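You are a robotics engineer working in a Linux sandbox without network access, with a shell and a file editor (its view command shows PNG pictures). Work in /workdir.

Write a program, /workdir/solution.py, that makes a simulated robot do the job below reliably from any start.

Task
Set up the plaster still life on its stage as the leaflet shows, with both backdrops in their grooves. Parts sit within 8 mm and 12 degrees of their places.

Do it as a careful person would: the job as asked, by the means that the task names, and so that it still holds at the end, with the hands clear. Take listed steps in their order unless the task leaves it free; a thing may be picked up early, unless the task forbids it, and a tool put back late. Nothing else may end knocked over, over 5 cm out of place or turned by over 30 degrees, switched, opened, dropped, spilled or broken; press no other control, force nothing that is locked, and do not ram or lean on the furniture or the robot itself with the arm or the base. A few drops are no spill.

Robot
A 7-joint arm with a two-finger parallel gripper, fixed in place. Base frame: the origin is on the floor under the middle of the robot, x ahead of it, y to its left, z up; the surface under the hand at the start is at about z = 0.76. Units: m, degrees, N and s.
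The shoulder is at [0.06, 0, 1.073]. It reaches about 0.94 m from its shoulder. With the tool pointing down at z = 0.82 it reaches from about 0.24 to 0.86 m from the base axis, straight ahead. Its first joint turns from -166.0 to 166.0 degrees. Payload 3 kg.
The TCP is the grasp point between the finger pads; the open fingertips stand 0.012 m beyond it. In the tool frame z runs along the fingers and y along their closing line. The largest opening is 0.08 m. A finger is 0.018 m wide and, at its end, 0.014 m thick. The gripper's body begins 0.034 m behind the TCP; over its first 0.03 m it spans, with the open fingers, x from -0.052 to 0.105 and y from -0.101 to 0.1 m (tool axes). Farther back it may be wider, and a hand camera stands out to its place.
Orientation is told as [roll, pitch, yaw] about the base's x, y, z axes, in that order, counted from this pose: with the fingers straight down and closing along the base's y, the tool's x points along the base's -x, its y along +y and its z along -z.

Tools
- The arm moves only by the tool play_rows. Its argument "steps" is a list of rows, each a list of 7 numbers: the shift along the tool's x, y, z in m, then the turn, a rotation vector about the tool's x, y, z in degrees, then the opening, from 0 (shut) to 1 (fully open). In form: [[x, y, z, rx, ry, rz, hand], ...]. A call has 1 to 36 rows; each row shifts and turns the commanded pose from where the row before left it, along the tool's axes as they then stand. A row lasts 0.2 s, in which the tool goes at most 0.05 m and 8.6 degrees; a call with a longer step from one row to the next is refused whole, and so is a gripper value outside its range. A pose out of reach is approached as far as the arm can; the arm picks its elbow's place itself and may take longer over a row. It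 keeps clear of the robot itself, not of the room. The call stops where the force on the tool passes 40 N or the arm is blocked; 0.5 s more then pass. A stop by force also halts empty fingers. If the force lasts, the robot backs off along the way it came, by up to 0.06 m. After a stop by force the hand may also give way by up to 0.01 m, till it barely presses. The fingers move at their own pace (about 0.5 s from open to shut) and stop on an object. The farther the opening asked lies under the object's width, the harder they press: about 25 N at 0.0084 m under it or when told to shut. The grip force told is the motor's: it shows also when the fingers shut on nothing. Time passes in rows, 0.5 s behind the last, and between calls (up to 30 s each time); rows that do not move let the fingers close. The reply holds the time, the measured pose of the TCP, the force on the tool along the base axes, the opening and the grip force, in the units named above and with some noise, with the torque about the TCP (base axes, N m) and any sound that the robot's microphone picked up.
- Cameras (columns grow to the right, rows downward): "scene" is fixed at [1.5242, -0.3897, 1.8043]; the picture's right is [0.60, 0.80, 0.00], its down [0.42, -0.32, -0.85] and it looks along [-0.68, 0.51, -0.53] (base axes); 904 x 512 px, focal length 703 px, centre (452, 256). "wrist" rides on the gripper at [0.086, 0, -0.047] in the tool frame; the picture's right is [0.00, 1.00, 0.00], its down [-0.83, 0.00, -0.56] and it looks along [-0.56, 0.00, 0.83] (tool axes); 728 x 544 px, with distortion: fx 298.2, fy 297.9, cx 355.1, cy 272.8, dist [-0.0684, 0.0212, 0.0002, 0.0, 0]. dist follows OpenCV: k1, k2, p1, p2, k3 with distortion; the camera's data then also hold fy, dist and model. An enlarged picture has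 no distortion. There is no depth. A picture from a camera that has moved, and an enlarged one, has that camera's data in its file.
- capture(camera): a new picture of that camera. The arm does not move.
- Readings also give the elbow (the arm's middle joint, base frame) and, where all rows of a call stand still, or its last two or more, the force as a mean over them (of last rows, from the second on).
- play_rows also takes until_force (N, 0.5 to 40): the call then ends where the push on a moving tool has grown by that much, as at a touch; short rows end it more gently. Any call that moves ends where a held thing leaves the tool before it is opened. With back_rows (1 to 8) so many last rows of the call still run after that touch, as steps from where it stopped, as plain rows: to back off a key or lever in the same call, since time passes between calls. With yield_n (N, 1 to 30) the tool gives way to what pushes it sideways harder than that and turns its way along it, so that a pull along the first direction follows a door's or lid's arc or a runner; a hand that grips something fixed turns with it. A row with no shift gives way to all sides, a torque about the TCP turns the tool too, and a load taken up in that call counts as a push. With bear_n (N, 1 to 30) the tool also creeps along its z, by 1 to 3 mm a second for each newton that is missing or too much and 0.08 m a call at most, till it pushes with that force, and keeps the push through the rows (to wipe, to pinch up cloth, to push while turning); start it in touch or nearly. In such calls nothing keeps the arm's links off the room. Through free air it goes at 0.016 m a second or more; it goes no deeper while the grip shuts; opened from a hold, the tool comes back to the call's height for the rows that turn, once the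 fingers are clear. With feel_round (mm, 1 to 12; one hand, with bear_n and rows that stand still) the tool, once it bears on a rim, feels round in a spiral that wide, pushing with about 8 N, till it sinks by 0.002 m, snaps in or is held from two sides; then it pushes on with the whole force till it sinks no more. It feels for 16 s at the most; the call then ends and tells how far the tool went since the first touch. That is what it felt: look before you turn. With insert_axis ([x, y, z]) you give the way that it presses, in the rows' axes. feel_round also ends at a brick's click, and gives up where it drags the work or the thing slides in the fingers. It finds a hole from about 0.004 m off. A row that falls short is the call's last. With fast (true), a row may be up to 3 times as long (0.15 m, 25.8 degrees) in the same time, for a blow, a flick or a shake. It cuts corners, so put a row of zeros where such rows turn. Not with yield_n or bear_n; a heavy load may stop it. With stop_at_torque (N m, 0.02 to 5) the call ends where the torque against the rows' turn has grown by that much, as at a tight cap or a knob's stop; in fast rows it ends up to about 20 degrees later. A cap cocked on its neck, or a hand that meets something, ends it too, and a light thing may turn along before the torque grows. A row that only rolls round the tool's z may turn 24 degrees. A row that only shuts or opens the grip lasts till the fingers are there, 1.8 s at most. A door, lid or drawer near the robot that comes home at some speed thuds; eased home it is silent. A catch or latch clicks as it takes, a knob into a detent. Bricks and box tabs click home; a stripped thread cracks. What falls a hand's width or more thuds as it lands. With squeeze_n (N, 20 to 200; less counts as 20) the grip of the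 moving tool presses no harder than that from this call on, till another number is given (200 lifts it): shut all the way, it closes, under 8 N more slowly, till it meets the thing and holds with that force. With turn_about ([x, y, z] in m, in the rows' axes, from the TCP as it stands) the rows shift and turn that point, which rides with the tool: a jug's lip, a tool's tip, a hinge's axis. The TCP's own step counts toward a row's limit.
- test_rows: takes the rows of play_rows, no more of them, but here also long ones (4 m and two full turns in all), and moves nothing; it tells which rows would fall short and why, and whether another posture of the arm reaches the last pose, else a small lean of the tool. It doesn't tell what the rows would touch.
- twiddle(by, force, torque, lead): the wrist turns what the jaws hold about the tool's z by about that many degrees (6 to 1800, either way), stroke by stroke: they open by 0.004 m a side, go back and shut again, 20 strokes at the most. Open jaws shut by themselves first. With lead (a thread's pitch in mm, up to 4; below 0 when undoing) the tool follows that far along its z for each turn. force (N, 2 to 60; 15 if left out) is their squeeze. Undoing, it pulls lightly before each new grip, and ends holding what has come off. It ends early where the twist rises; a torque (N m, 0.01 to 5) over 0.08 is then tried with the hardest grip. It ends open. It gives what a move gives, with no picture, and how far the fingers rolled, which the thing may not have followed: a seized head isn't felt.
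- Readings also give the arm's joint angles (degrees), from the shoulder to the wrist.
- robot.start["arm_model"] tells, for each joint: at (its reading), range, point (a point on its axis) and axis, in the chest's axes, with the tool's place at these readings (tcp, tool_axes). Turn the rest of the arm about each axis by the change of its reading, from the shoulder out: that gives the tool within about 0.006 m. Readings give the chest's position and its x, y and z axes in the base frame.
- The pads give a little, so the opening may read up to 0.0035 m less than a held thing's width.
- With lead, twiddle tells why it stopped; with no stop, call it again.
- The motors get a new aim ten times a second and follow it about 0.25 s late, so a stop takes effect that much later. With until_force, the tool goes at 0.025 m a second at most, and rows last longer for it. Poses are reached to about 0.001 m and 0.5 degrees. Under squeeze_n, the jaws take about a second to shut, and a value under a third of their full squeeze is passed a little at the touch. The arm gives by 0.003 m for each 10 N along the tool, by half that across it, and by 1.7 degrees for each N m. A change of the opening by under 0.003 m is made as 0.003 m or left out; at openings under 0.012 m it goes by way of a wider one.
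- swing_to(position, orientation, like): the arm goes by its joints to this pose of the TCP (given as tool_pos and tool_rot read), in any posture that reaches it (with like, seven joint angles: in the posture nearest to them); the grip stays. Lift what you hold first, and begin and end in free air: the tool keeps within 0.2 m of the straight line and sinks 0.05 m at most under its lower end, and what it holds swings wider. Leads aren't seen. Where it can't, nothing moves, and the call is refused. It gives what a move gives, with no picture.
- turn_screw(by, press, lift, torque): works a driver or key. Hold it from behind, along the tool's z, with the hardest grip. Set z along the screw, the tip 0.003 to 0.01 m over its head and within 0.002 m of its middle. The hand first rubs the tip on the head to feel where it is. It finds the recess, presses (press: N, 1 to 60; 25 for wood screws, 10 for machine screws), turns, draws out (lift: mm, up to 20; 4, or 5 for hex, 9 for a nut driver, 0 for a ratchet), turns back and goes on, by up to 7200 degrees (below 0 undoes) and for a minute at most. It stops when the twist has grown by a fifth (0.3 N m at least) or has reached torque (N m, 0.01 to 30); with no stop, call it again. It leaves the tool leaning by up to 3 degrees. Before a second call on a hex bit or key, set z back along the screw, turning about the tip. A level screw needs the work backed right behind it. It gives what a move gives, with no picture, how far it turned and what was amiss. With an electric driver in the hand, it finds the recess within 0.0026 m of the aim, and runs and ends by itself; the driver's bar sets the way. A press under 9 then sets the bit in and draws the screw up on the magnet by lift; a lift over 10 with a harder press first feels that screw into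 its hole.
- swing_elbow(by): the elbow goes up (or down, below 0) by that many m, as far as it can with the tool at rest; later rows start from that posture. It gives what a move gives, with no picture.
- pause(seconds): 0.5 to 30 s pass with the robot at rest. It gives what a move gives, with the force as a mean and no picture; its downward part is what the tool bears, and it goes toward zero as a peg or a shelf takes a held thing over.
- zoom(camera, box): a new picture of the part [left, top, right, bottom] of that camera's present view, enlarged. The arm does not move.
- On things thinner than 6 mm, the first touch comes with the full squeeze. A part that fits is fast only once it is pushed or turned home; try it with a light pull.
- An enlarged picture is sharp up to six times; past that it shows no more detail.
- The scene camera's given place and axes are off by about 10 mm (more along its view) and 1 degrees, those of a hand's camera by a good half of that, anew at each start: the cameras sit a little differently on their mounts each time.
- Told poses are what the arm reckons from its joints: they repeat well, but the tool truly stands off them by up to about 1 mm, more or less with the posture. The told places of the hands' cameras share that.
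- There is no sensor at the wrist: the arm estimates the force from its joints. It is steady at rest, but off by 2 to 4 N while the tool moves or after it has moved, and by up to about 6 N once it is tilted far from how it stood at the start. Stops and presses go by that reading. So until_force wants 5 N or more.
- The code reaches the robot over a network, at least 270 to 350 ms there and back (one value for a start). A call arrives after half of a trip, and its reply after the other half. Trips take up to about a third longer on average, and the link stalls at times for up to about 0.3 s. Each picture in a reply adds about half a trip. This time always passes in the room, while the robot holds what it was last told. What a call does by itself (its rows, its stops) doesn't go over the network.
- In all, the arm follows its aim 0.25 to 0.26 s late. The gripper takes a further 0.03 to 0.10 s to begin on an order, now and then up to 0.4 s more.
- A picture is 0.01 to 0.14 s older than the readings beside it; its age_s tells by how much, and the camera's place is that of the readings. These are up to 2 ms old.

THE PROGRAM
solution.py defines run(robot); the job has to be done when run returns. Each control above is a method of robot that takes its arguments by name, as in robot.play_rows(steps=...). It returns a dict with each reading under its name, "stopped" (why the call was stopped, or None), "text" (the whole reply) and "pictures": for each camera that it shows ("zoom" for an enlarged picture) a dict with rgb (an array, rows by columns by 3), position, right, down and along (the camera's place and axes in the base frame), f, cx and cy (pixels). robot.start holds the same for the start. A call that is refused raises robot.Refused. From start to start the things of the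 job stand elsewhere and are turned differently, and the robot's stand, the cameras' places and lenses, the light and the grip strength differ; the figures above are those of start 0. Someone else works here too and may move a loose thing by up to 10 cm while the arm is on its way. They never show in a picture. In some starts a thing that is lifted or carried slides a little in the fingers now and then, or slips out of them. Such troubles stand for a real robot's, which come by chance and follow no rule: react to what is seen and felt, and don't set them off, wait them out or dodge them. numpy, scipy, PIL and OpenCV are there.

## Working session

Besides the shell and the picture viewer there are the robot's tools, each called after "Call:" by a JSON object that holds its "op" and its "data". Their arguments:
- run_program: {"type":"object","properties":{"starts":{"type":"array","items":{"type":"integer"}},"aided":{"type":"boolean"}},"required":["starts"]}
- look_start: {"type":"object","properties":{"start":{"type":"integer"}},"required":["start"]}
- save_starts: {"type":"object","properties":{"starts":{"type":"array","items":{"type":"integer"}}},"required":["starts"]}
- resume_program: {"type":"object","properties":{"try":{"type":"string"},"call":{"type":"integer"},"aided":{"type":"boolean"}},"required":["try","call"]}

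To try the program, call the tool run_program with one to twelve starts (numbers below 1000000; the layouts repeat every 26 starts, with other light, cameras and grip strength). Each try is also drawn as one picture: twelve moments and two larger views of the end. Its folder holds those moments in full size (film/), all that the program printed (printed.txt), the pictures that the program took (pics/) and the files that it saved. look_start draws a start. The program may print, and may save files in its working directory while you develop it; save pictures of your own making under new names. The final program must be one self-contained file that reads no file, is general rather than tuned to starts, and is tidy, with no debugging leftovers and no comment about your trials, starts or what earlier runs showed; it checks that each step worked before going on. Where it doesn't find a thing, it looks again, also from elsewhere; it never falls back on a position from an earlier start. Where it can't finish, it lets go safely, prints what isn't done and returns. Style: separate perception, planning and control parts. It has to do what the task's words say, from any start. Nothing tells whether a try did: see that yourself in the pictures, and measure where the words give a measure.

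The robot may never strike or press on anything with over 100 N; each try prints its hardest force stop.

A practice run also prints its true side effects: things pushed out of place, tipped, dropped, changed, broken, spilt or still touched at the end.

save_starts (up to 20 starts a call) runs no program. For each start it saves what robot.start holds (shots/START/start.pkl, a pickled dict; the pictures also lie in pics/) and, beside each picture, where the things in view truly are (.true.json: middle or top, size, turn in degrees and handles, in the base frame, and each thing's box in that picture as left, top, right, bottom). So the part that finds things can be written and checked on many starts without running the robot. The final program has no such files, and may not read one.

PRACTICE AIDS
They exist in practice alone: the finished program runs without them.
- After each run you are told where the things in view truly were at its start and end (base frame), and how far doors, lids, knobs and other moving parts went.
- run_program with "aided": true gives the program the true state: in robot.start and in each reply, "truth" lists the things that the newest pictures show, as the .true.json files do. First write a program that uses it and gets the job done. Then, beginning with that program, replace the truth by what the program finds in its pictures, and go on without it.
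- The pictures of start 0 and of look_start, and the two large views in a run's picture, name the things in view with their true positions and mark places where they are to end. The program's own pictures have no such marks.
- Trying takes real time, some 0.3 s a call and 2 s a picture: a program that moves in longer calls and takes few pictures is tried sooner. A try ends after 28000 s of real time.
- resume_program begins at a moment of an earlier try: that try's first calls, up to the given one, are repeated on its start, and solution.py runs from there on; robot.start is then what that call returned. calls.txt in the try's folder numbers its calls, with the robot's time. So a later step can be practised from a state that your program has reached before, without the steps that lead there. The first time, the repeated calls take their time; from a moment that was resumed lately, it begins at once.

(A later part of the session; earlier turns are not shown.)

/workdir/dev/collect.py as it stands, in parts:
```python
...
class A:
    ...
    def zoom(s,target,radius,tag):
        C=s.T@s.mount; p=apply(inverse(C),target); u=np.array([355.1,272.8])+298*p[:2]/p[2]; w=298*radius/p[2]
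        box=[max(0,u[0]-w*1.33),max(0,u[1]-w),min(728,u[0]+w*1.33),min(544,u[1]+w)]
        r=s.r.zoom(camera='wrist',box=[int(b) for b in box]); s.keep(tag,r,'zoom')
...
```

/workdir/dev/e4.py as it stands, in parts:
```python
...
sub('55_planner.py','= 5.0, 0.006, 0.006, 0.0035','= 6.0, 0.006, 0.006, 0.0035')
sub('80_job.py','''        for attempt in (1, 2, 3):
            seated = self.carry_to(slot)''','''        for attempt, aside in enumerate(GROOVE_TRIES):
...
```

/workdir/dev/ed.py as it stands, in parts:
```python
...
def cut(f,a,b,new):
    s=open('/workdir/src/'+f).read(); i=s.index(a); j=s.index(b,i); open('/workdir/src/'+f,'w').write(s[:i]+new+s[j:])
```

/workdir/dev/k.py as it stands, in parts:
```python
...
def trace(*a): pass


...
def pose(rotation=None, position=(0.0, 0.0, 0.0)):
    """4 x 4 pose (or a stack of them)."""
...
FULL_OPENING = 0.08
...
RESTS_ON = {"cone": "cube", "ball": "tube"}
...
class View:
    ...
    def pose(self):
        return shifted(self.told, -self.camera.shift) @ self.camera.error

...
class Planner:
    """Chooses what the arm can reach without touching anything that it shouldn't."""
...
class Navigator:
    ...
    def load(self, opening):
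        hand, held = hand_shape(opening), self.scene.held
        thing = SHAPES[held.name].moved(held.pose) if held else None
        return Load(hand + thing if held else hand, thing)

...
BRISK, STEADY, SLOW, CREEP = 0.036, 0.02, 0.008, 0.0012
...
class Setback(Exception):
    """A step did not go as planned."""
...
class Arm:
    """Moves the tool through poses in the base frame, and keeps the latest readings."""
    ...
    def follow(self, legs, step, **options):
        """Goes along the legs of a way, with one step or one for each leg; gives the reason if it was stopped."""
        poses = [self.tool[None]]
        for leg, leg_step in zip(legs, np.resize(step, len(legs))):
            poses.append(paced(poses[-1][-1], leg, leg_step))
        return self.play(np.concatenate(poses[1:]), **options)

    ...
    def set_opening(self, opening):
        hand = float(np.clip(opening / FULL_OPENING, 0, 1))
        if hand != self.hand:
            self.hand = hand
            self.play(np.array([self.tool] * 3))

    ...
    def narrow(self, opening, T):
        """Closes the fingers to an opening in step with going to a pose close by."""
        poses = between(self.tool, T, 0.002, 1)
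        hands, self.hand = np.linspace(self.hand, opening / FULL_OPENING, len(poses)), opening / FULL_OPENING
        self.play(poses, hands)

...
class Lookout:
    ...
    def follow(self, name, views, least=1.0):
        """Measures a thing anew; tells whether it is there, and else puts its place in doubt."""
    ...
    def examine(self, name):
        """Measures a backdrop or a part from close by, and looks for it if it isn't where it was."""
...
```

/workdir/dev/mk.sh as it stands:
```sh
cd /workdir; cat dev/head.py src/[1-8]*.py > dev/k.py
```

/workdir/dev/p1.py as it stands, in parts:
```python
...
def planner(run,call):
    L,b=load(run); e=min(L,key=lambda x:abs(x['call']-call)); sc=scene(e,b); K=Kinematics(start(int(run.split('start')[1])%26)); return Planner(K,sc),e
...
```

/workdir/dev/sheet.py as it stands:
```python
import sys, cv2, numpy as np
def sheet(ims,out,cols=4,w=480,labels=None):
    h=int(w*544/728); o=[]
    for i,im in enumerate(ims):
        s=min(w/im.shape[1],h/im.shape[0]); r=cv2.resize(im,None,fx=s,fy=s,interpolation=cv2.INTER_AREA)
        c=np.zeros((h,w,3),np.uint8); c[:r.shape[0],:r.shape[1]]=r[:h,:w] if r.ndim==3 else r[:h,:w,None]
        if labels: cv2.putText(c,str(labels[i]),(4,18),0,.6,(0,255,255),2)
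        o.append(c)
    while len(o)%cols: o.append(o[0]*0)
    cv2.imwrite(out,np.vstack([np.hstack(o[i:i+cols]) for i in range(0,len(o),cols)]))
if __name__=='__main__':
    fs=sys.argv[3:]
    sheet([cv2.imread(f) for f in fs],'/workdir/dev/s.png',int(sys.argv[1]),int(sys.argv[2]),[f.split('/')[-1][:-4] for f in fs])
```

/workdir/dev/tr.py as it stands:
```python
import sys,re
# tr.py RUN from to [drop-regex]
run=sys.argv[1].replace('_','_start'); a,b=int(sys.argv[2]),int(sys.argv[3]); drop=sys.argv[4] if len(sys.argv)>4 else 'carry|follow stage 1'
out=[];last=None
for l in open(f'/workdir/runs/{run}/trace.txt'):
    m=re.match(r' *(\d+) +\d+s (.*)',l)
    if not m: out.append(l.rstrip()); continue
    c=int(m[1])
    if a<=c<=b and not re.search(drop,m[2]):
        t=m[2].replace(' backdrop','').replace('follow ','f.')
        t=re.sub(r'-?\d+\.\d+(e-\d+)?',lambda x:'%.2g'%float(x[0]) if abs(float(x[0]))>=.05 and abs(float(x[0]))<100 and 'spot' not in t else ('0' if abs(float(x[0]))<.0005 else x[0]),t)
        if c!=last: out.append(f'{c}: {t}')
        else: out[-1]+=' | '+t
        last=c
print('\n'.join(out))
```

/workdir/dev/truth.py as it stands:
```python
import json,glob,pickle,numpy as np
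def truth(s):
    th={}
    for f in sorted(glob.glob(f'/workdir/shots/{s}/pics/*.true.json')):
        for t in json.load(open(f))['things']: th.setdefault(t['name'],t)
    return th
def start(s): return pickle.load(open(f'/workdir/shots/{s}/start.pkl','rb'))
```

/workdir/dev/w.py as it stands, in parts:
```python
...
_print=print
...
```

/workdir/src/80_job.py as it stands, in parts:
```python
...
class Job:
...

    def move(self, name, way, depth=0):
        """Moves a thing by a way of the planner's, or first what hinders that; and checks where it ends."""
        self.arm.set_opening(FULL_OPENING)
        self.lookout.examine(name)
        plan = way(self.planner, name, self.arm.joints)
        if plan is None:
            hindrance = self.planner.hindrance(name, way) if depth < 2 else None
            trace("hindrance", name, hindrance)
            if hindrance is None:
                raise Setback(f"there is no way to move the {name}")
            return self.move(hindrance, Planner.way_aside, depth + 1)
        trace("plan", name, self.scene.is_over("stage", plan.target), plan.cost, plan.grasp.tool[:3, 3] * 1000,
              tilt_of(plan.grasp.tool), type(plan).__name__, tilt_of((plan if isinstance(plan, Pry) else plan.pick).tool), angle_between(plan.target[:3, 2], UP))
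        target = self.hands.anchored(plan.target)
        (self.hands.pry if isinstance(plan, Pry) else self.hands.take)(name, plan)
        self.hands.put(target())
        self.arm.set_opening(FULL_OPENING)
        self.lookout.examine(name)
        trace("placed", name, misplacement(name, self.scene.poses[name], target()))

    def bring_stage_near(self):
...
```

```bash
cd /workdir; cat src/57_routes.py src/60_arm.py
```

```text
# ======================================================================================
# Planning: viewpoints and routes
# ======================================================================================

CRUISE_FLOOR = TABLE + 0.1
VIEWING_FLOOR = TABLE + 0.15
CRUISE_GAP = 0.018
SAG = 0.025

Sights = namedtuple("Sights", "directions costs")
Load = namedtuple("Load", "body held")


class Navigator:
    """Finds places to look from, and free ways for the hand with what it holds."""

    def __init__(self, kinematics, scene):
        self.kinematics, self.scene = kinematics, scene

    def load(self, opening):
        hand, held = hand_shape(opening), self.scene.held
        thing = SHAPES[held.name].moved(held.pose) if held else None
        return Load(hand + thing if held else hand, thing)

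    def sights_about(self, target, out, side):
        """A line of sight that leans outward and sideways from straight down; or, if need be, more outward."""
        outward, more = self.kinematics.outward(target), np.array([0.0, 0.3, 0.7])
        wanted = unit(out * outward + side * np.cross(UP, outward) - UP)
        return Sights(unit(wanted + more[:, None] * outward), 600 * more)

    def open_sights(self, points, distance, screens, earlier, normal=None):
        """Lines of sight that show the points, best unlike the earlier ones and not along a face with this normal."""
        target = points.mean(0)
        directions = unit(np.vstack([ring(0.25, -1, 6), ring(0.5, -1, 12), ring(0.85, -1, 12)]))
        costs = np.array([1500 * screens.crossed(target - distance * d, points).mean() for d in directions])
        costs += 100 * ramp(directions[:, 2], -0.85, -0.75) + 100 * ramp(directions @ self.kinematics.outward(target), 0.1, -0.5)
        for age, direction in enumerate(earlier[::-1]):
            costs += 900 / (1 + age) * ramp(angle_between(directions, direction), 48, 10) ** 2
        if normal is not None:
            costs += 900 * ramp(np.abs(directions @ normal), 0.55, 0.1)
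        return Sights(directions, costs)

    def viewpoints(self, camera, target, sights, distance, q_now, load, roll=None):
        """Stances, unlike each other and the best first, whose camera looks at the target along one of the sights."""
        k, farther, pitch, spin = grid(np.argsort(sights.costs)[:14], [0, 0.06, 0.14], [0, -14], np.arange(0, 360, 15)).T
        sight = sights.directions[k.astype(int)]
        axes = turn(sight, spin) @ axes_from_z(sight, [0.6, 0.8, 0]) @ turn(EX, pitch)
        T = pose(axes, target - (distance + farther)[:, None] * sight) @ inverse(camera.mount)
        cost = sights.costs[k.astype(int)] + 1500 * farther - pitch
        fine = (tilt_of(T) < STEEPEST_TILT) & (apply(T, load.body.blocks.corners())[..., 2].min(1) > VIEWING_FLOOR)
        if not fine.any():
            return
        T, cost = T[fine], cost[fine]
        q, spare = self.kinematics.solve(T)
        cost += np.abs(q - q_now) @ [1, 1, 1, 1, 1, 1, 0.5] + (0 if roll is None else 3 * np.abs(q[:, 6] - roll))
        order, world = np.argsort(cost), self.scene.world()
        order = order[spare[order] > 12]
        given = []
        for k in np.array_split(order, len(order) // 60 + 1):
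            clear = (load.body.clearance(T[k], world) > 0.025) & (arm_clearance(self.kinematics, q[k], world) > 0.02)
            for i in k[clear]:
                if all(np.abs(q[i] - other).max() > 30 for other in given):
                    given.append(q[i])
                    yield Stance(cost[i], T[i], q[i], None)

    def route(self, start, q_start, goal, q_goal, load):
        """The legs (up, across, down) of a free way between two poses, or None.

        It leaves room for a held thing to sag in the fingers."""
        world = self.scene.world()

        def gaps(path):
            gap = load.body.clearance(path, world)
            return np.minimum(gap, load.held.clearance(shifted(path, -SAG * UP), world)) if load.held else gap

        share = np.linspace(0, 1, 40)[:, None]
        joints = q_start + share * (q_goal - q_start)
        rotations = self.kinematics.forward(joints)[0][:, :3, :3]
        choices = grid(np.arange(0, 0.26, 0.02), [0, 0.04, 0.1, -0.04], [0, 0.3, 0.7], [0, 1, 2])
        choices = choices[np.argsort(np.abs(choices) @ [1, 0.7, 0.08, 0.01])]
        if pose_gap(start, goal)[1] < 20 and np.linalg.norm(goal[:2, 3] - start[:2, 3]) < 0.03:
            rotations = Slerp([0, 1], Rotation.from_matrix([start[:3, :3], goal[:3, :3]]))(share[:, 0]).as_matrix()
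            choices = np.vstack([[-1, 0, 0, 0], choices])
        direct = pose(rotations, (1 - share) * start[:3, 3] + share * goal[:3, 3])
        direct[0], direct[-1] = start, goal
        outward = self.kinematics.outward(direct[:, :3, 3])
        lowest = apply(direct, load.body.points)[..., 2].min(1, keepdims=True)
        profiles = (1.0, ramp(share, 1.0, 0.6), ramp(share, 0.0, 0.4))
        end_gaps = gaps(direct[[0, -1]]) - 0.003
        end_spare = min(0.0, self.kinematics.solve(direct[[0, -1]], joints[[0, -1]])[1].min() - 3)
        for extra, bow, pull, profile in choices:
            lift = np.maximum(CRUISE_FLOOR + extra - lowest, 0) * profiles[int(profile)]
            across = shifted(direct, lift * UP - outward * (bow * np.sin(np.pi * share) + pull * lift))
            legs = [between(start, across[0], 0.01, 5), across, between(across[-1], goal, 0.01, 5)]
            path = np.concatenate(legs)
            from_ends = np.linalg.norm((path[:, None, :3, 3] - direct[[0, -1], :3, 3]) * [1, 1, 0], axis=2)
            least = np.minimum((end_gaps + 0.25 * from_ends).min(1), CRUISE_GAP)
            if any(np.any(gaps(path[::stride]) < least[::stride]) for stride in (9, 1)):
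                continue
            guess = np.concatenate([[q_start] * len(legs[0]), joints, [q_goal] * len(legs[2])])
            q, spare = self.kinematics.solve(path, guess)
            if spare.min() >= end_spare and arm_clearance(self.kinematics, q, world).min() > 0:
                return legs
        return None


# ======================================================================================
# Control: the arm
# ======================================================================================

ROWS_PER_CALL = 36
BRISK, STEADY, SLOW, CREEP = 0.036, 0.02, 0.008, 0.0012
DEGREES_PER_METRE = 220.0
GUARD_FORCE, TOUCH_FORCE = 11.0, 6.0


class Setback(Exception):
    """A step did not go as planned."""


class NoView(Setback):
    """The camera can't be brought to see a place."""


class Impasse(Exception):
    """The job can't be finished."""


def tool_pose(reply):
    return pose(Rotation.from_euler("xyz", reply["tool_rot"], degrees=True).as_matrix() @ DOWN, reply["tool_pos"])


def paced(start, path, step):
    """Poses along the path, one for each row, that speed up to the step and slow down again."""
    path = np.concatenate([start[None], np.reshape(path, (-1, 4, 4))])
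    distance, angle = pose_gap(path[:-1], path[1:])
    along = np.concatenate([[0], np.cumsum(np.maximum(distance, angle / DEGREES_PER_METRE) + 1e-9)])
    n = int(np.ceil(along[-1] / step)) + 2 * (along[-1] > SLOW)
    speeds = np.minimum(np.minimum(np.arange(1, n + 1), np.arange(n, 0, -1)), 2)
    marks = np.minimum(np.cumsum(speeds) / speeds.sum() * along[-1], along[-1])
    return pose(Slerp(along, Rotation.from_matrix(path[:, :3, :3]))(marks).as_matrix(),
                np.stack([np.interp(marks, along, p) for p in path[:, :3, 3].T], 1))


class Arm:
    """Moves the tool through poses in the base frame, and keeps the latest readings."""

    def __init__(self, robot):
        self.robot = robot
        self.hand = 1.0
        self._note(robot.start)

    def _note(self, reply):
        self.reply = reply
        self.tool, self.joints = tool_pose(reply), unmirrored(np.array(reply["joint angles"], float))
        self.opening, self.force = reply["finger_gap"], np.array(reply["ft_force"], float)

    def play(self, poses, hands=None, **options):
        """One row for each pose; gives the reason if the arm was stopped on the way."""
        steps = inverse(np.concatenate([self.tool[None], poses[:-1]])) @ poses
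        turns = Rotation.from_matrix(steps[:, :3, :3]).as_rotvec(degrees=True)
        rows = np.column_stack([steps[:, :3, 3], turns, np.full(len(steps), self.hand if hands is None else hands)]).tolist()
        for first in range(0, len(rows), ROWS_PER_CALL):
            try:
                self._note(self.robot.play_rows(steps=rows[first:first + ROWS_PER_CALL], **options))
            except self.robot.Refused as refusal:
                return str(refusal)
            if self.reply["stopped"]:
                return self.reply["stopped"]
        return None

    def follow(self, legs, step, **options):
        """Goes along the legs of a way, with one step or one for each leg; gives the reason if it was stopped."""
        poses = [self.tool[None]]
        for leg, leg_step in zip(legs, np.resize(step, len(legs))):
            poses.append(paced(poses[-1][-1], leg, leg_step))
        return self.play(np.concatenate(poses[1:]), **options)

    def move(self, legs, step, **options):
        """Goes along a way that should be free."""
        stopped = self.follow(legs, step, **options)
        if stopped:
            raise Setback(f"the arm was stopped: {stopped}")

    def settle(self, T, distance=0.0006, angle=0.15):
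        """Goes the last bit to a pose, till the readings agree with it."""
        for _ in range(2):
            if np.all(np.array(pose_gap(self.tool, T)) < [distance, angle]):
                return
            self.play(np.concatenate([paced(self.tool, T, SLOW), [T, T]]))

    def set_opening(self, opening):
        hand = float(np.clip(opening / FULL_OPENING, 0, 1))
        if hand != self.hand:
            self.hand = hand
            self.play(np.array([self.tool] * 3))

    def loosen(self, opening, T):
        """Opens the fingers while going to a pose close by."""
        self.hand = opening / FULL_OPENING
        self.play(np.concatenate([self.tool[None], paced(self.tool, T, 0.004), [T, T]]), until_force=2 * GUARD_FORCE)

    def narrow(self, opening, T):
        """Closes the fingers to an opening in step with going to a pose close by."""
        poses = between(self.tool, T, 0.002, 1)
        hands, self.hand = np.linspace(self.hand, opening / FULL_OPENING, len(poses)), opening / FULL_OPENING
        self.play(poses, hands)

    def lower(self, level, beyond):
        """Goes straight down, slowly near the level, till something is touched or it is that far below the level.

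        Tells whether something was touched."""
        for _ in range(2):
            here = self.tool[2, 3]
            legs = [shifted(self.tool, (min(z, here) - here) * UP) for z in (level + 0.008, level - beyond)]
            touched = self.follow(legs, [2 * CREEP, CREEP], until_force=TOUCH_FORCE)
            if not touched or self.tool[2, 3] < level + 0.004:
                break
        return bool(touched)


class Eyes:
    """Takes pictures with the hand camera."""

    def __init__(self, robot, arm):
        self.robot, self.arm = robot, arm
        self.camera = Camera(robot.start["pictures"]["wrist"], arm.tool)

    def wide(self):
        picture = self.robot.capture(camera="wrist")["pictures"]["wrist"]
        return View(picture, self.camera, self.arm.tool, self.arm.opening)

    def close(self, points, border=0.01):
        """An enlarged picture that takes in the points, as far as they are in view."""
        camera = self.camera
        local = apply(inverse(self.arm.tool @ camera.mount @ camera.error), points)
        depth = np.maximum(local[:, 2:], 0.01)
        pixels, margin = camera.centre + camera.f * local[:, :2] / depth, camera.f * border / depth
        low = np.clip((pixels - margin).min(0), 0, camera.size)
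        high = np.clip((pixels + margin).max(0), 0, camera.size)
        size = camera.size * np.clip(((high - low) / camera.size).max(), 1 / 5, 0.99)
        corner = np.clip((low + high - size) / 2, 0, camera.size - size)
        box = [int(value) for value in (*corner, *(corner + size))]
        picture = self.robot.zoom(camera="wrist", box=box)["pictures"]["zoom"]
        return View(picture, camera, self.arm.tool, self.arm.opening)


class Mover:
    """Takes the hand, and what it holds, along free routes."""

    def __init__(self, arm, navigator):
        self.arm, self.navigator, self.scene = arm, navigator, navigator.scene

    def _try_to_go(self, goal, q_near, stop_above=False):
        q_goal = self.navigator.kinematics.solve(goal, q_near)[0][0]
        legs = self.navigator.route(self.arm.tool, self.arm.joints, goal, q_goal, self.navigator.load(self.arm.opening))
        if legs is not None:
            self.arm.move(legs[:2] if stop_above else legs, [STEADY, STEADY if self.scene.held else BRISK, STEADY])
        return legs is not None

    def go(self, stance, height, stop_above=False):
        """Goes to a height above a stance, or only to where the way down to it begins."""
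        if not self._try_to_go(shifted(stance.tool, height * way_out(stance.tool)), stance.joints, stop_above):
            raise Setback("there is no free route")

    def face(self, camera, target, sights, distance, roll=None):
        """Brings the camera to look at the target; tells whether that could be done."""
        load = self.navigator.load(self.arm.opening)
        stances = self.navigator.viewpoints(camera, target, sights, distance, self.arm.joints, load, roll)
        return any(self._try_to_go(stance.tool, stance.joints) for stance in islice(stances, 3))

    def slide(self, T, step=SLOW):
        """Goes straight to a pose near the things, and gives up if it meets anything."""
        self.arm.move([between(self.arm.tool, T, 0.01, 5)], step, until_force=GUARD_FORCE)

    def rise(self, height):
        self.arm.follow([shifted(self.arm.tool, height * way_out(self.arm.tool))], SLOW)
```

```bash
cd /workdir; cat src/70_lookout.py
```

```text
# ======================================================================================
# Looking about: keeps the scene up to date
# ======================================================================================

# The support that a fit must have for the thing to count as seen.
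SUPPORT = {"stage": 0.34, "board": 0.33, "leaflet": 0.22, **dict.fromkeys(BACKDROPS, 0.35), **dict.fromkeys(PARTS, 0.43)}
STAGED_SUPPORT = {"cube": 0.3, "cone": 0.31, "tube": 0.4, "ball": 0.42, "prism": 0.42}

# How the camera leans (outward, sideways), how far off it is and how the wrist is turned.
CALIBRATION_VIEWS = ((0.9, 0.0, 0.45, 0), (0.55, 0.45, 0.36, 70), (0.5, -0.45, 0.36, -80),
                     (0.1, 0.0, 0.3, -170), (0.3, 0.4, 0.3, -120))


class Lookout:
    """Moves the camera about, and puts what it finds into the scene."""

    def __init__(self, eyes, mover):
        self.eyes, self.mover, self.camera = eyes, mover, eyes.camera
        self.navigator, self.scene = mover.navigator, mover.scene

    def points_of(self, name):
        points = SHAPES[name].points
        return apply(self.scene.poses[name], points[::len(points) // 40])

    def screens(self, *without):
        screens, held = self.scene.screens(without), self.scene.held
        return screens + SCREENS[held.name].moved(self.mover.arm.tool @ held.pose) if held else screens

    # ---------------------------------------------------------------- taking pictures

    def views_of(self, points, count, distance, border, earlier, without=(), normal=None):
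        """Enlarged pictures of the points, from sides unlike the earlier lines of sight; those are added to."""
        views, target = [], points.mean(0)
        for _ in range(count):
            sights = self.navigator.open_sights(points, distance, self.scene.screens(without), earlier, normal)
            if self.mover.face(self.camera, target, sights, distance):
                views.append(self.eyes.close(points, border))
                earlier.append(unit(target - views[-1].eye))
        if not views:
            raise NoView("there is no place to look from")
        return views

    def views_round(self, centre, radius, count, earlier):
        """Pictures of the table round a point."""
        points = np.append(centre[:2], BOARD_TOP) + np.vstack([ring(radius, 0.02, 12), ring(radius / 2, 0.02, 8)])
        views = self.views_of(points, count, 0.22 + 0.8 * radius, 0.0, earlier)
        self.note_table(views)
        return views

    def overviews(self, azimuths):
        """Wide pictures from high up, toward each of these sides in turn."""
        for azimuth in azimuths:
            target = 0.62 * turn(UP, azimuth) @ EX + TABLE * UP
            if self.mover.face(self.camera, target, self.navigator.sights_about(target, 0.25, 0), 0.66, roll=0):
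                yield self.eyes.wide()

    def note_table(self, views):
        scene, things = self.scene, self.scene.solids()[1:]
        for view in views:
            near = np.linalg.norm(TABLE_CELLS - view.eye, axis=1) < 1.0
            scene.times_seen[near] += view.sees(TABLE_CELLS[near], things)
            scene.times_bare[near] += shows_cloth(view, TABLE_CELLS[near])
        scene.bare |= (scene.times_bare > 0) | (things.distance(TABLE_CELLS) < 0.002)

    # ---------------------------------------------------------------- the first look

    def survey(self):
        """Finds the stage, the leaflet, the cast board and the things on it, and calibrates the camera."""
        views = []
        for view in self.overviews((75, 30, 52, 0, -45, 120, -95, 160)):
            views.append(view)
            if len(views) > 1 and self.find_layout(views):
                break
        else:
            raise Impasse("the stage, the cast board and the leaflet were not all found")
        self.calibrate()
        self.scene.put("leaflet", find_leaflet(views)[0])
        self.scene.move_base("board", find_base("board", BACKDROPS, views)[0])
        self.note_table(views)
        self.look_round(self.scene.poses["board"][:3, 3], 0.3, 4)

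    def find_layout(self, views):
        """Whether the views, of a camera not yet calibrated, show the stage, the leaflet and the cast board."""
        gauge_colours(self.camera, views[0])
        stage, _ = find_base("stage", (), views)
        support = max(best_fit(OUTLINES["stage"], stage @ jolts(0.01), [view], COARSE[1:], FREE[[0, 1, 2, 5]])[1]
                      for view in views)
        trace("overview stage", support)
        if support < SUPPORT["stage"]:
            return False
        gauge_colours_on_stage(self.camera, stage, views)
        (leaflet, leaflet_support), (board, board_support) = find_leaflet(views), find_base("board", BACKDROPS, views)
        trace("overview", leaflet_support, board_support)
        if leaflet_support < SUPPORT["leaflet"] or board_support < SUPPORT["board"] / 3:
            return False
        self.scene.poses.update(stage=stage, leaflet=leaflet, board=board)
        self.scene.poses.update({name: self.scene.slots(name)[1] for name in BACKDROPS})
        return True

    def calibrate(self):
        for _ in range(3):
            stage, views = self.scene.poses["stage"], []
            for out, side, distance, roll in CALIBRATION_VIEWS:
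                sights = self.navigator.sights_about(stage[:3, 3], out, side)
                if self.mover.face(self.camera, stage[:3, 3], sights, distance, roll):
                    views.append(self.eyes.close(self.points_of("stage"), 0.02))
            stage, support = calibrate(self.camera, stage, views)
            trace("calibration", support, len(views), self.camera.error[:3, 3] * 1000)
            if support > 0.55:
                self.scene.put("stage", stage)
                gauge_colours_on_stage(self.camera, stage, views)
                self.note_table(views)
                return
            self.camera.error = np.eye(4)
            self.scene.put("stage", find_base("stage", (), list(self.overviews((70, 45, 20))), near=stage)[0])
        raise Impasse("the camera could not be calibrated")

    # ---------------------------------------------------------------- following the things

    def plate_screens(self, name):
        """What may hide a backdrop's edges: its foot may be down in a groove."""
        return sum((BASES[base].moved(self.scene.poses[base]) for base in BASES), self.screens(name))

    def fit_loose(self, name, guesses, views):
        stage, solids = self.scene.poses["stage"], self.scene.solids([name])
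        return fit_loose_backdrop(name, guesses, stage, views, self.screens(name), solids)

    def fit(self, name, views):
        """The pose of a thing that should be near where it was, and its support as a share of what it needs."""
        T, screens, needed = self.scene.poses[name], self.screens(name), SUPPORT[name]
        if name in BASES:
            T, support = follow_base(name, T, views, screens)
        elif name in BACKDROPS and self.scene.slot_of(name) is not None:
            T, support = fit_in_slot(name, self.scene.slot_of(name), views, self.plate_screens(name))
        elif name in BACKDROPS:
            T, support = self.fit_loose(name, T @ jolts(0.006), views)
        elif self.scene.staged(name) is not None:
            T, support = follow_staged_part(name, self.scene.staged(name), views, screens)
            needed = STAGED_SUPPORT[name]
        else:
            freedom = FREE if len(views) > 1 else ON_LEVEL
            T, support = follow_part(name, T, views, screens, self.scene.solids([name]), freedom)
        return T, support / needed

    def follow(self, name, views, least=1.0):
        """Measures a thing anew; tells whether it is there, and else puts its place in doubt."""
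        T, share = self.fit(name, views)
        old = self.scene.poses[name]
        trace("follow", name, len(views), share, (T - old)[:3, 3] * 1000, misplacement(name, T, old)[1] if name in PLACES else pose_gap(T, old)[1])
        if share < least:
            self.scene.doubted.add(name)
        elif name in BASES:
            self.scene.move_base(name, T)
        else:
            self.scene.put(name, T)
        return self.scene.knows(name)

    def shows(self, name, views, least):
        return name in self.scene.poses and shown(name, self.scene.poses[name], views, self.screens(name)) > least

    def views_needed(self, name):
        """How many views' worth of its edges it takes to measure a thing."""
        if name in BACKDROPS:
            return 1.5
        bears = any(below == name and self.scene.knows(above) and self.scene.staged(above) is not None
                    for above, below in RESTS_ON.items())
        return 0.7 if bears else 1.2

    def review(self, views, names, bases=tuple(BASES)):
        """Measures the stage, the cast board and the named things, if the views show them; gives those borne out."""
        for base in bases:
            if self.shows(base, views, 0.9) and not self.follow(base, views):
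                self.search_base(base)
        return [name for name in names if self.shows(name, views, self.views_needed(name)) and self.follow(name, views)]

    def confirm(self, name):
        """Checks a thing from where the hand is, and if in doubt from elsewhere; tells whether it is where it was.

        If so, the hand ends where it began."""
        before, arm = self.scene.poses[name], self.mover.arm
        views, here = [self.eyes.close(self.points_of(name), 0.02)], Stance(0.0, arm.tool, arm.joints, None)
        least_shown, least_share = (0.3, 1.0) if name in BASES else (0.6, 0.75)
        if not self.shows(name, views, least_shown) or self.follow(name, views, least_share):
            return True
        (self.search_base if name in BASES else self.examine)(name)
        if pose_gap(before, self.scene.poses[name])[0] > 0.004:
            return False
        self.mover.go(here, 0.0)
        return True

    def examine(self, name):
        """Measures a backdrop or a part from close by, and looks for it if it isn't where it was."""
        earlier = []
        for _ in range(4):
            if name not in self.scene.poses or (name in BACKDROPS and name in self.scene.doubted):
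                self.hunt(name)
            T = self.scene.poses[name]
            distance, normal = (0.36, T[:3, 1]) if name in BACKDROPS else (0.27, None)
            views = self.views_of(self.points_of(name), 2, distance, 0.07, earlier, [name], normal)
            neighbours = [other for other in PARTS
                          if other != name and self.scene.knows(other) and self.scene.staged(other) is None]
            if name in self.review(views, [name] + neighbours):
                return
            if name in PARTS:
                self.search_parts(views, T[:3, 3], 0.12, 3)
            if not self.scene.knows(name):
                self.hunt(name)
        raise Setback(f"the {name} could not be made out")

    # ---------------------------------------------------------------- searching

    def search_base(self, base):
        """Looks for the stage or the cast board round where it was, then all over."""
        old = self.scene.poses[base]
        riders = self.scene.riders(base)
        for attempt in range(3):
            views = self.views_round(old[:3, 3], 0.26, 2 + attempt, []) if attempt < 2 else list(self.overviews((75, 40, 5)))
            standing = [name for name in riders if name in BACKDROPS]
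            T, support = find_base(base, standing, views, self.screens(*riders), near=old)
            trace("search", base, support, (T - old)[:2, 3] * 1000)
            if support > 0.7 * SUPPORT[base]:
                self.scene.move_base(base, T)
                self.follow(base, views, 0.0)
                return
        raise Impasse(f"the {base} was not found")

    def search_parts(self, views, centre, radius, extra_spots):
        """Finds in the views the parts whose places are not known."""
        held = self.scene.held.name if self.scene.held else None
        missing = {name for name in PARTS if not self.scene.knows(name) and name != held}
        if not missing:
            return
        spots = plaster_spots(views, centre, radius, self.screens(), self.scene.solids())
        for spot in spots[self.scene.table_margin(spots) > -0.02][:len(missing) + extra_spots]:
            if missing and self.scene.screens(["leaflet"]).distance(spot) > 0.005:
                name, T, support = identify_part(spot, views, self.screens(), self.scene.solids())
                trace("spot", name, support, T[:3, 3])
                if support > SUPPORT[name] + (0 if name in missing else 0.12) and name != held:
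                    self.scene.put(name, T)
                    missing.discard(name)

    def search_backdrop(self, name, views, centre, radius):
        """Looks for a backdrop in both of its grooves, and then wherever it may have fallen."""
        screens = self.plate_screens(name)
        fits = [fit_in_slot(name, slot, views, screens) for slot in self.scene.slots(name)
                if shown(name, slot, views, screens) > 1.0]
        guesses = loose_backdrop_guesses(name, views, centre, radius, screens)
        guesses = guesses[self.scene.table_margin(guesses[:, :3, 3]) > -0.03][:60]
        if len(guesses):
            T, support = self.fit_loose(name, guesses, views)
            fits.append((T, 0.8 * support))
        T, support = max(fits, key=lambda fit: fit[1], default=(None, 0.0))
        trace("loose", name, [round(f[1], 2) for f in fits], T is not None and (T[:3, 3], angle_between(T[:3, 1], UP)))
        if support > SUPPORT[name]:
            self.scene.put(name, T)

    def look_round(self, centre, radius, count, earlier=None):
        """Checks all that is round a point, and finds what is missing there."""
        views = self.views_round(centre, radius, count, [] if earlier is None else earlier)
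        self.review(views, BACKDROPS)
        for name in self.scene.doubted & set(BACKDROPS):
            self.search_backdrop(name, views, centre, radius)
        self.review(views, PARTS, bases=())
        self.search_parts(views, centre, 1.2 * radius, 8)

    def look_back(self, point):
        """After a setback with the hand at this point: checks the stage or the cast board, whichever is nearer."""
        base = min(BASES, key=lambda base: np.linalg.norm(self.scene.poses[base][:3, 3] - point))
        self.mover.arm.set_opening(FULL_OPENING)
        with suppress(NoView):
            self.look_round(self.scene.poses[base][:3, 3], 0.25, 3)

    def hunt(self, name):
        """Looks for a thing round where it was, then round the board, the stage and the leaflet."""
        board, stage, leaflet = (self.scene.poses[thing][:3, 3] for thing in ("board", "stage", "leaflet"))
        areas = [(self.scene.poses[name][:3, 3], 0.17 if name in PARTS else 0.24)] if name in self.scene.poses else []
        areas += [(stage, 0.23), (board, 0.26), ((board + stage) / 2, 0.18), (leaflet, 0.24),
                  (1.5 * board - 0.5 * stage, 0.18), (1.7 * stage - 0.7 * board, 0.26)]
        earlier = [[] for _ in areas]
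        for k in list(range(len(areas))) * 2:
            with suppress(NoView):
                self.look_round(*areas[k], 3, earlier[k])
            if self.scene.knows(name):
                return
        raise Impasse(f"the {name} was not found")

    def inspect(self):
        """Looks over the whole stage, and closely at whatever that doesn't bear out."""
        points = np.vstack([self.points_of(name) for name in PARTS])
        views = self.views_of(points, 3, 0.36, 0.09, [], PARTS)
        borne_out = self.review(views, PLACES)
        for name in PLACES:
            if name not in borne_out:
                self.examine(name)
```

```bash
cd /workdir/dev; cat ed.py; cat wrap.py; cat wrap_drop.py; cat w1.py; cat w4.py; cat x.sh
```

```text
def sub(f,a,b,n=1):
    s=open('/workdir/src/'+f).read(); assert s.count(a)>=1,(f,a); open('/workdir/src/'+f,'w').write(s.replace(a,b) if n==0 else s.replace(a,b,n))
def cut(f,a,b,new):
    s=open('/workdir/src/'+f).read(); i=s.index(a); j=s.index(b,i); open('/workdir/src/'+f,'w').write(s[:i]+new+s[j:])


import inspect as _inspect, traceback as _tb
_LOG=[]; _STATE={'t':0,'calls':0}
def _fmt(x):
    if isinstance(x,np.ndarray): return np.array2string(x,precision=3 if np.abs(x).max()<1.5 else 1,suppress_small=True,separator=',').replace(' ','')
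    if isinstance(x,(float,np.floating)): return '%.3g'%x
    if isinstance(x,(tuple,list)): return '('+','.join(map(_fmt,x))+')'
    return str(x)[:90]
def trace(*a): _STATE['f'].write('%4d %4.0fs '%(_STATE['calls'],_STATE['t'])+' '.join(map(_fmt,a))+'\n'); _STATE['f'].flush()
CAP=1700
class _Cap(Exception): pass
class _Proxy:
    def __init__(s,r): s.r=r; s.start=r.start; s.Refused=r.Refused
    def __getattr__(s,n):
        def call(**kw):
            rep=getattr(s.r,n)(**kw); _STATE['calls']+=1; _STATE['t']=rep.get('time_s',_STATE['t']); job=_STATE['job']
            if n not in('capture','zoom') and 'joint angles' in rep: _STATE['j'].write('%d %s %s\n'%(_STATE['calls'],np.round(rep['joint angles']).astype(int).tolist(),rep['tool_pos'])); _STATE['j'].flush()
            if n in('capture','zoom'):
                _LOG.append(dict(call=_STATE['calls'],who=[f.function for f in _inspect.stack(0)[1:7]],tool=job.arm.tool,opening=job.arm.opening,truth=rep.get('truth'),
                    poses=dict(job.scene.poses),held=job.scene.held and tuple(job.scene.held)[:2],doubted=set(job.scene.doubted),camera=dict(job.lookout.camera.__dict__)))
            elif rep.get('stopped') and 'as much as was asked' not in rep['stopped']: trace('STOP',rep['stopped'])
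            if _STATE['t']>CAP: trace('CAP'); raise _Cap()
            return rep
        return call
_Job=Job; _run=run
class Job(_Job):
    def __init__(s,robot): _STATE['job']=s; super().__init__(robot)
_print=print
def print(*a): _print(*a); trace('PRINT',*a)
def run(robot):
    _STATE['f']=open('trace.txt','w'); _STATE['j']=open('joints.txt','w'); t0=time.time()
    try: _run(_Proxy(robot))
    except _Cap: pass
    except Exception: _STATE['f'].write(_tb.format_exc()); raise
    finally:
        trace('real',time.time()-t0,'cpu',time.process_time()); sc=_STATE['job'].scene; pickle.dump((_LOG,(sc.bare,sc.times_seen,sc.times_bare)),open('log.pkl','wb'))

def _arm_drop(self, names, rng, seen=set()):
    """the first carry of each named thing loses it"""
    arm=self.arm; play=arm.play
    def dropping(poses,*a,**o):
        h=self.scene.held
        if h and h.name in names and h.name not in seen and len(poses)>12 and not o and _inspect.stack(0)[3].function=='_try_to_go':
            seen.add(h.name); k=int(rng.integers(1,len(poses)-2)); play(poses[:k])
            trace('DROP',h.name,k,len(poses),arm.tool[:3,3]); arm.hand=(arm.opening+0.008)/0.08
            play(poses[k:k+2]); arm.set_opening(0.0)
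            return 'dropped by the drill'
        return play(poses,*a,**o)
    arm.play=dropping
def _seed(self): return np.random.default_rng(int(abs(self.arm.reply['arm_model']['tcp'][0])*1e6+self.lookout.camera.f*1000)%100000+SALT)
SALT=1; CAP=650
def _truth(self,name):
    self.lookout.eyes.wide()
    t=_LOG[-1]['truth']
    if isinstance(t,dict): t=[x for v in t.values() for x in (v if isinstance(v,list) else [])]
    return [x for x in t if isinstance(x,dict) and name in x.get('name','')]
_jrun=Job.run
def _drill(self):
    rng=_seed(self); name=list(BACKDROPS)[int(rng.random()<0.5)]; _arm_drop(self,[name],rng)
    survey=self.lookout.survey; todo=self.to_do; pry=self.hands.pry
    def first():
        survey(); self.bring_stage_near(); self.to_do=lambda:[n for n in todo() if n in BACKDROPS] if name in todo() else []
    def prying(n,plan):
        pry(n,plan); T=self.arm.tool@self.scene.held.pose
        for t in _truth(self,n): trace('INHAND off in tool',(np.array(t['centre'])-T[:3,3])@self.arm.tool[:3,:3]*1000,'tilt',t['tilt'],angle_between(T[:3,2],UP))
    self.lookout.survey=first; self.lookout.inspect=lambda:None; self.hands.pry=prying
    globals()['MOST_SETBACKS']=3
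    _jrun(self)
Job.run=_drill
CAP=5000
def run(robot):
    _STATE['f']=open('trace.txt','w'); _STATE['j']=open('joints.txt','w')
    arm=Arm(robot); half=BACKDROPS['wide backdrop'].half; hx,hy,hz=half
    def truth():
        t=robot.capture(camera='scene')['truth']
        if isinstance(t,dict): t=[x for v in t.values() for x in (v if isinstance(v,list) else [])]
        return [x for x in t if isinstance(x,dict) and 'wide' in x.get('name','')][0]
    for x,depth,skew,gl,gu,sq,step in VARIANTS:
        t=truth(); T=pose(turn(UP,t['yaw'])@turn(EX,90),t['centre']); side=1
        if (T[:3,2]@(arm.tool[:3,3]-T[:3,3]))<0: T=T@pose(turn(EY,180))
        x=x*np.sign(T[:3,0]@(arm.tool[:3,3]-T[:3,3])); sin,cos=np.sin(np.radians(skew)),np.cos(np.radians(skew))
        g=min((pinch((x,0,hz),0,FINGERTIP-depth,spin) for spin in (0,180)),key=lambda g:pose_gap(T@g,arm.tool)[1])
        side=np.sign((T@g)[2,1])
        opening=(depth*sin+2*hy)/cos+gl+gu
        on_rim=g@pose(turn(EX,side*skew),(0,-side*hy,FINGERTIP-depth))
        tool=T@on_rim@pose(None,(0,side*(opening/2-gl),depth-FINGERTIP)); start=tool@pose(None,(0,0,-0.025))
        arm.set_opening(opening); arm.follow([shifted(start,0.03*UP),start],SLOW); arm.settle(start); st=arm.follow([tool,tool],0.003,until_force=11); f0=arm.force
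        inward=unit(tool[:3,2]*[1,1,0]); a=np.radians(np.linspace(0,40,6))[:,None]
        path=shifted(tool,0.14*np.sin(a)*UP+0.14*(1-np.cos(a))*inward)
        def pic(l): robot.zoom(camera='wrist',box=[245,280,465,444]); _print(l,'%.1f'%(arm.opening*1000),arm.reply['grip_force'],arm.force,(arm.tool-tool)[:3,3]*1000)
        pic('hook')
        for o in (opening-0.008,opening-0.012):
            arm.set_opening(o); pic('close')
        arm.follow([path[1]],0.003); pic('rise')
        arm.set_opening(opening-0.017); pic('close')
        arm.follow([path[2]],0.003); pic('rise')
        t2=truth(); _print((x,depth,skew,gl,gu,sq,step),'open %.1f'%(opening*1000),st,f0,'->',arm.opening,t['centre'],t['yaw'],t2['centre'],t2['tilt'])
        if arm.opening>0.002:
            arm.follow([path[::-1][:-1]],0.004); arm.follow([shifted(tool,0.004*UP)],0.004,until_force=8); arm.set_opening(opening+0.004); arm.follow([start],SLOW)
        arm.follow([shifted(start,0.08*UP)],SLOW)
VARIANTS=[(0.084,0.009,62,0.003,0.001,200,0.004)]
cd /workdir; sh dev/mk.sh; cat dev/k.py dev/$1 > solution.py
```

```bash
cd /workdir/dev; python tr.py 034_69 0 2000 'follow|spot' | tail -60; sed -n 85,104p ../runs/034_start69/calls.txt | cut -c1-200
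```

```text
4: overview stage 0.62 | overview 0.49 0.28
15: calibration 0.77 5 [-0.6,2.6,-0.4]
23: seat wide [0.67,0.45,0.45,0.38] [1.6,0.5,0.] | seat narrow [0.66,0.35,0.35,0.35] [0.35,-0.43,0.] | wish None | STEP wide
27: seat wide [0.73,0.39,0.37,0.4] [0.12,0.18,0.] | plan wide True 0.23 [63.,0.,43.] 0 Transfer 0 0
35: grip wide 0.0036 0.004 [4.3,5.2,0.2]
36: carry 0 0 88
37: DROP wide 21 27 [0.3,0.66,0.97]
39: PRINT Setback: the arm was stopped: dropped by the drill.
48: seat wide [0.065,0.063,0.11,0.13] [1.6,-1.6,12.] | loose wide (0.12,0.58) ([0.39,0.62,0.78],1.1) | STEP wide
52: plan wide True 19 [-84.,0.,75.] 0 Pry 36 0
58: hook 0 [1.4,3.,2.3]
59: pried 0 [0.4,1.2,1.5] | PRINT Setback: the wide slipped out of the fingers.
68: seat narrow [0.64,0.53,0.51,0.47] [-1.1,0.86,0.] | seat wide [0.037,0.068,0.09,0.11] [1.1,-5.9,12.] | loose wide (0.07,0.6) ([0.38,0.63,0.78],0.51) | STEP wide
72: plan wide True 16 [-84.,0.,75.] 0 Pry 41 0
77: hook 0 [0.3,2.3,-0.3]
78: pried 0 [-0.7,3.5,0.4] | PRINT Setback: the wide slipped out of the fingers.
87: seat narrow [0.66,0.53,0.49,0.48] [-1.1,0.55,0.] | seat wide [0.048,0.056,0.092,0.11] [1.,-5.5,12.] | loose wide (0.08,0.6) ([0.38,0.63,0.78],1.8) | STEP wide
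91: plan wide True 13 [-84.,0.,75.] 0 Pry 45 0
96: hook 0 [2.2,3.9,0.1]
97: pried 0 [1.,3.2,1.6] | PRINT Setback: the wide slipped out of the fingers.
99: PRINT Not done: wide, narrow. | real 400 cpu 44
85 256.3 s zoom
86 260.2 s play_rows
87 260.6 s zoom
88 267.5 s play_rows
89 267.8 s zoom
90 271.9 s play_rows
91 272.3 s zoom
92 277.9 s play_rows
93 281.3 s play_rows
94 287.3 s play_rows
95 291.0 s play_rows
96 292.6 s play_rows
97 298.4 s play_rows
98 300.1 s play_rows
99 303.1 s play_rows
```

```bash
cd /workdir/dev; cat > e.py <<'EOF'
from ed import *
cut('80_job.py','    def move(self, name, way, depth=0):','        trace("plan"','''    def move(self, name, way, depth=0):
        """Moves a thing by a way of the planner's, after putting aside what hinders that."""
        for _ in range(3):
            self.arm.set_opening(FULL_OPENING)
            self.lookout.examine(name)
            plan = way(self.planner, name, self.arm.joints)
            if plan is not None:
                return self.carry_out(name, plan)
            hindrance = self.planner.hindrance(name, way) if depth < 2 else None
            trace("hindrance", name, hindrance)
            if hindrance is None:
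                break
            self.move(hindrance, Planner.way_aside, depth + 1)
            if hindrance == RESTS_ON.get(name):
                way = Planner.way_aside
        raise Setback(f"there is no way to move the {name}")

    def carry_out(self, name, plan):
        """Takes a thing to the plan's target, and checks where it ends."""
''')
EOF
python e.py; cat t_pry.py; cat lg.py; cat show.py
```

```text
from lg import *
from truth import start
import sys
L,b=load(sys.argv[1]); call=int(sys.argv[2]); n=sys.argv[3]+' backdrop'
es=[e for e in L if e['call']>call]; e=es[0]
for x in [y for y in L if call-4<=y['call']<=call]+es[:2]:
    t=things(x).get(n); print(x['call'],t and (t['centre'],t['yaw'],t['tilt'],t['foot_top_z']))
s=scene([y for y in L if y['call']<=call][-1],b); T=s.poses[n]; print('est',T[:3,3],yaw_of(T),angle_between(T[:3,1],UP))
K=Kinematics(start(int(sys.argv[1].split('start')[1])%26)); P=Planner(K,s); p=P.way_to_stage(n)
np.set_printoptions(precision=1,suppress=True)
print(p.opening,p.grasp.tool[:3,3]*1000,p.tool[:3,3]*1000); print(p.scoop[:,:3,3]*1000); print(p.hoist[:,:3,3]*1000)
for S in (p.tool,p.scoop[0]):
    for sd in (1,-1): print('pad tip in plate',apply(inverse(T)@S,np.array([[x,sd*p.opening/2,0.012] for x in (-0.009,0.009)]))*1000)
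pickle.dump((T,p),open('pry.pkl','wb'))
from k import *
from pics import picture
import glob,os
NAMES={'plaster cube':'cube','plaster tube':'tube','plaster cone':'cone','plaster ball':'ball','plaster prism':'prism','wide backdrop':'wide backdrop','narrow backdrop':'narrow backdrop','still-life stage':'stage','cast board':'board','still-life leaflet':'leaflet'}
def load(run):
    d=glob.glob(f'/workdir/runs/{run}*')[0] if not os.path.isdir(f'/workdir/runs/{run}') else f'/workdir/runs/{run}'
    L,bare=pickle.load(open(d+'/log.pkl','rb'))
    fs=sorted((f for f in glob.glob(d+'/pics/*.png') if not os.path.basename(f).startswith('000_')),key=lambda f:int(os.path.basename(f).split('_')[0]))
    assert len(fs)==len(L),(len(fs),len(L))
    for e,f in zip(L,fs): e['file']=f
    return L,bare
def things(e):
    t=e['truth'] or []
    if isinstance(t,dict): t=[x for v in t.values() for x in (v if isinstance(v,list) else [])]
    return {NAMES.get(x['name'],x['name']):x for x in t if isinstance(x,dict) and 'name' in x}
def view(e,camera=None):
    if camera is None:
        camera=Camera.__new__(Camera); camera.__dict__.update(e['camera'])
    return View(picture(e['file']),camera,e['tool'],e['opening'])
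def scene(e,bare=None):
    s=Scene(); s.poses=dict(e['poses']); s.held=e['held'] and Held(*(tuple(e['held'])+(None,))[:3]); s.doubted=set(e.get('doubted',()))
    if isinstance(bare,tuple): s.bare,s.times_seen,s.times_bare=bare
    elif bare is not None: s.bare=bare; s.times_seen=s.times_bare=3.0*ndimage.binary_erosion(bare.reshape(110,-1)).ravel()
    return s

def surveyed(run):
    """the scene after the survey, with the table noted anew"""
    L,b=load(run); last=[e for e in L if e['call']>23][0]; s=scene(last); cam=view(last).camera
    lo=Lookout.__new__(Lookout); lo.scene=s; lo.note_table([view(e,cam) for e in L if e['call']<=23]); return s
from lg import *
from draw import draw
from sheet import sheet
import sys
def show(specs,cols=4,w=400,overlay=False):
    ims=[];labs=[]
    for run,calls in specs:
        L,b=load(run)
        for c in calls:
            e=min(L,key=lambda x:abs(x['call']-c)); v=view(e)
            items=[(OUTLINES[n],T,(0,0,255)) for n,T in e['poses'].items()] if overlay else []
            ims.append(draw(v,items)); labs.append('%s:%d'%(run.split('start')[1],c))
    sheet(ims,'/workdir/dev/s.png',cols,w,labs)
if __name__=='__main__':
    specs=[(a.split(':')[0].replace('_','_start'),[int(c) for c in a.split(':')[1].split(',')]) for a in sys.argv[1:] if ':' in a]
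    opts=[a for a in sys.argv[1:] if ':' not in a]
    show(specs,int(opts[0]) if opts else 4,int(opts[1]) if len(opts)>1 else 400,'o' in opts)
```

```bash
cd /workdir/dev; sh mk.sh; python t_pry.py 034_start69 91 wide; python show.py 034_69:89,91,98 3 600 o
```

```text
Traceback (most recent call last):
  File "/workdir/dev/t_pry.py", line 5, in <module>
    es=[e for e in L if e['call']>call]; e=es[0]
                                           ~~^^^
IndexError: list index out of range
```

View /workdir/dev/s.png

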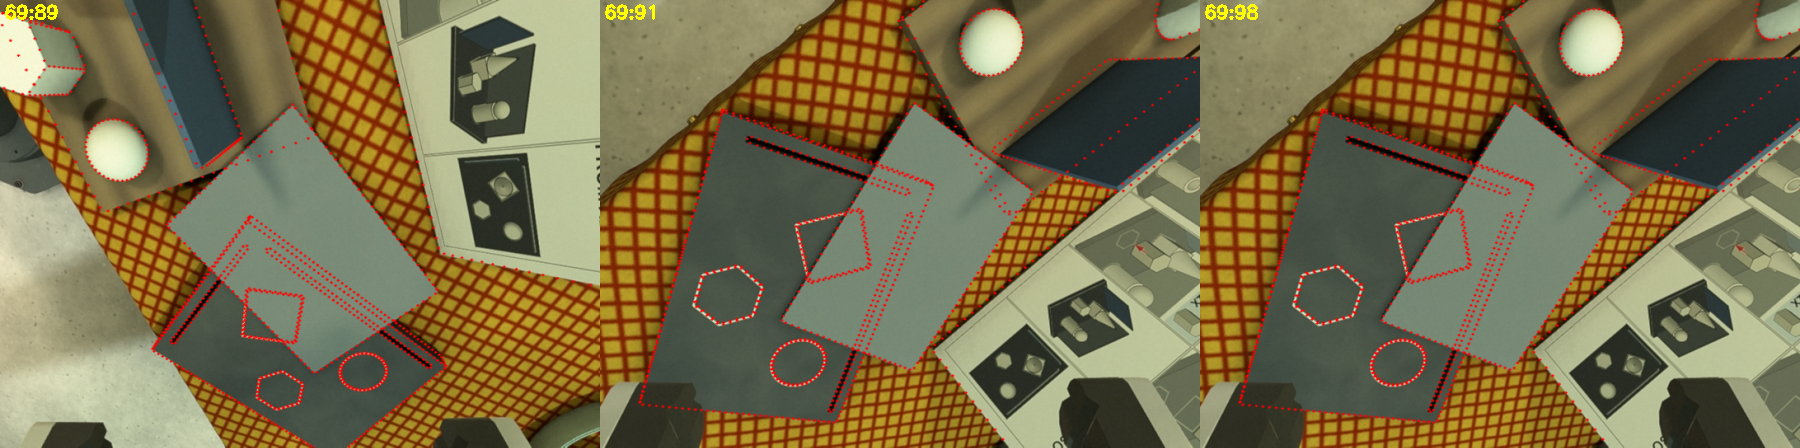

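```bash
cd /workdir/dev; sed -i 's/es=\[e for e in L if e\[.call.\]>call\]; e=es\[0\]/es=[e for e in L if e["call"]>call]/' t_pry.py; python t_pry.py 034_start69 91 wide
cat > mkfilm.py <<'EOF'
from k import *
import sys
T,p=pickle.load(open('pry.pkl','rb'))
open('w5.py','w').write(f'''
CAP=5000
def run(robot):
    _STATE['f']=open('trace.txt','w'); _STATE['j']=open('joints.txt','w')
    arm=Arm(robot); start=np.array({p.tool.tolist()}); scoop=np.array({p.scoop.tolist()}); hoist=np.array({p.hoist.tolist()}); opening={p.opening}
    def pic(l):
        robot.zoom(camera='wrist',box=[205,250,505,474]); t=robot.capture(camera='scene')['truth']
        if isinstance(t,dict): t=[x for v in t.values() for x in (v if isinstance(v,list) else [])]
        t=[x for x in t if isinstance(x,dict) and '{sys.argv[1]}' in x.get('name','')]
        _print(l,'%.1f'%(arm.opening*1000),arm.force,(arm.tool-scoop[0])[:3,3].round(3),t and (t[0]['centre'],t[0]['yaw'],t[0]['tilt']))
    arm.set_opening(opening); arm.follow([start],SLOW); pic('start')
    arm.follow([scoop[0]],0.003); pic('hook')
    for S in scoop[1:]: arm.follow([S],0.003); pic('scoop')
    a=arm.tool
    for s in (0.33,0.66,1): arm.narrow(opening+s*(0.016-opening),pose(a[:3,:3],a[:3,3]+s*(hoist[0]-a)[:3,3])); pic('narrow')
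    arm.set_opening(0); pic('shut')
''')
EOF
python mkfilm.py wide; cat wrap.py w5.py > w.py; sh x.sh w.py
```

```text
87 ([0.383, 0.632, 0.78], 19.0, 89, [0.776, 0.784])
89 ([0.383, 0.632, 0.78], 19.0, 89, [0.776, 0.784])
91 ([0.383, 0.632, 0.78], 19.0, 89, [0.776, 0.784])
est [0.3823408  0.63318882 0.78035792] -160.86070484871976 1.7741296161062425
0.08 [-84.   0.  75.] [324.3 543.4 812.4]
[[316.8 565.2 811.7]
 [316.  567.  831.4]
 [314.5 570.9 850.9]]
[[323.1 546.4 840. ]
 [320.2 554.3 857.9]
 [316.8 564.  874.8]
 [312.7 575.5 890.2]
 [312.7 575.5 920.2]]
pad tip in plate [[ 75.   51.7 -30.7]
 [ 93.   51.7 -30.7]]
pad tip in plate [[ 75.   -6.8 -85.3]
 [ 93.   -6.8 -85.3]]
pad tip in plate [[75.  51.7 -7.6]
 [93.  51.7 -7.6]]
pad tip in plate [[ 75.   -6.8 -62.2]
 [ 93.   -6.8 -62.2]]
```

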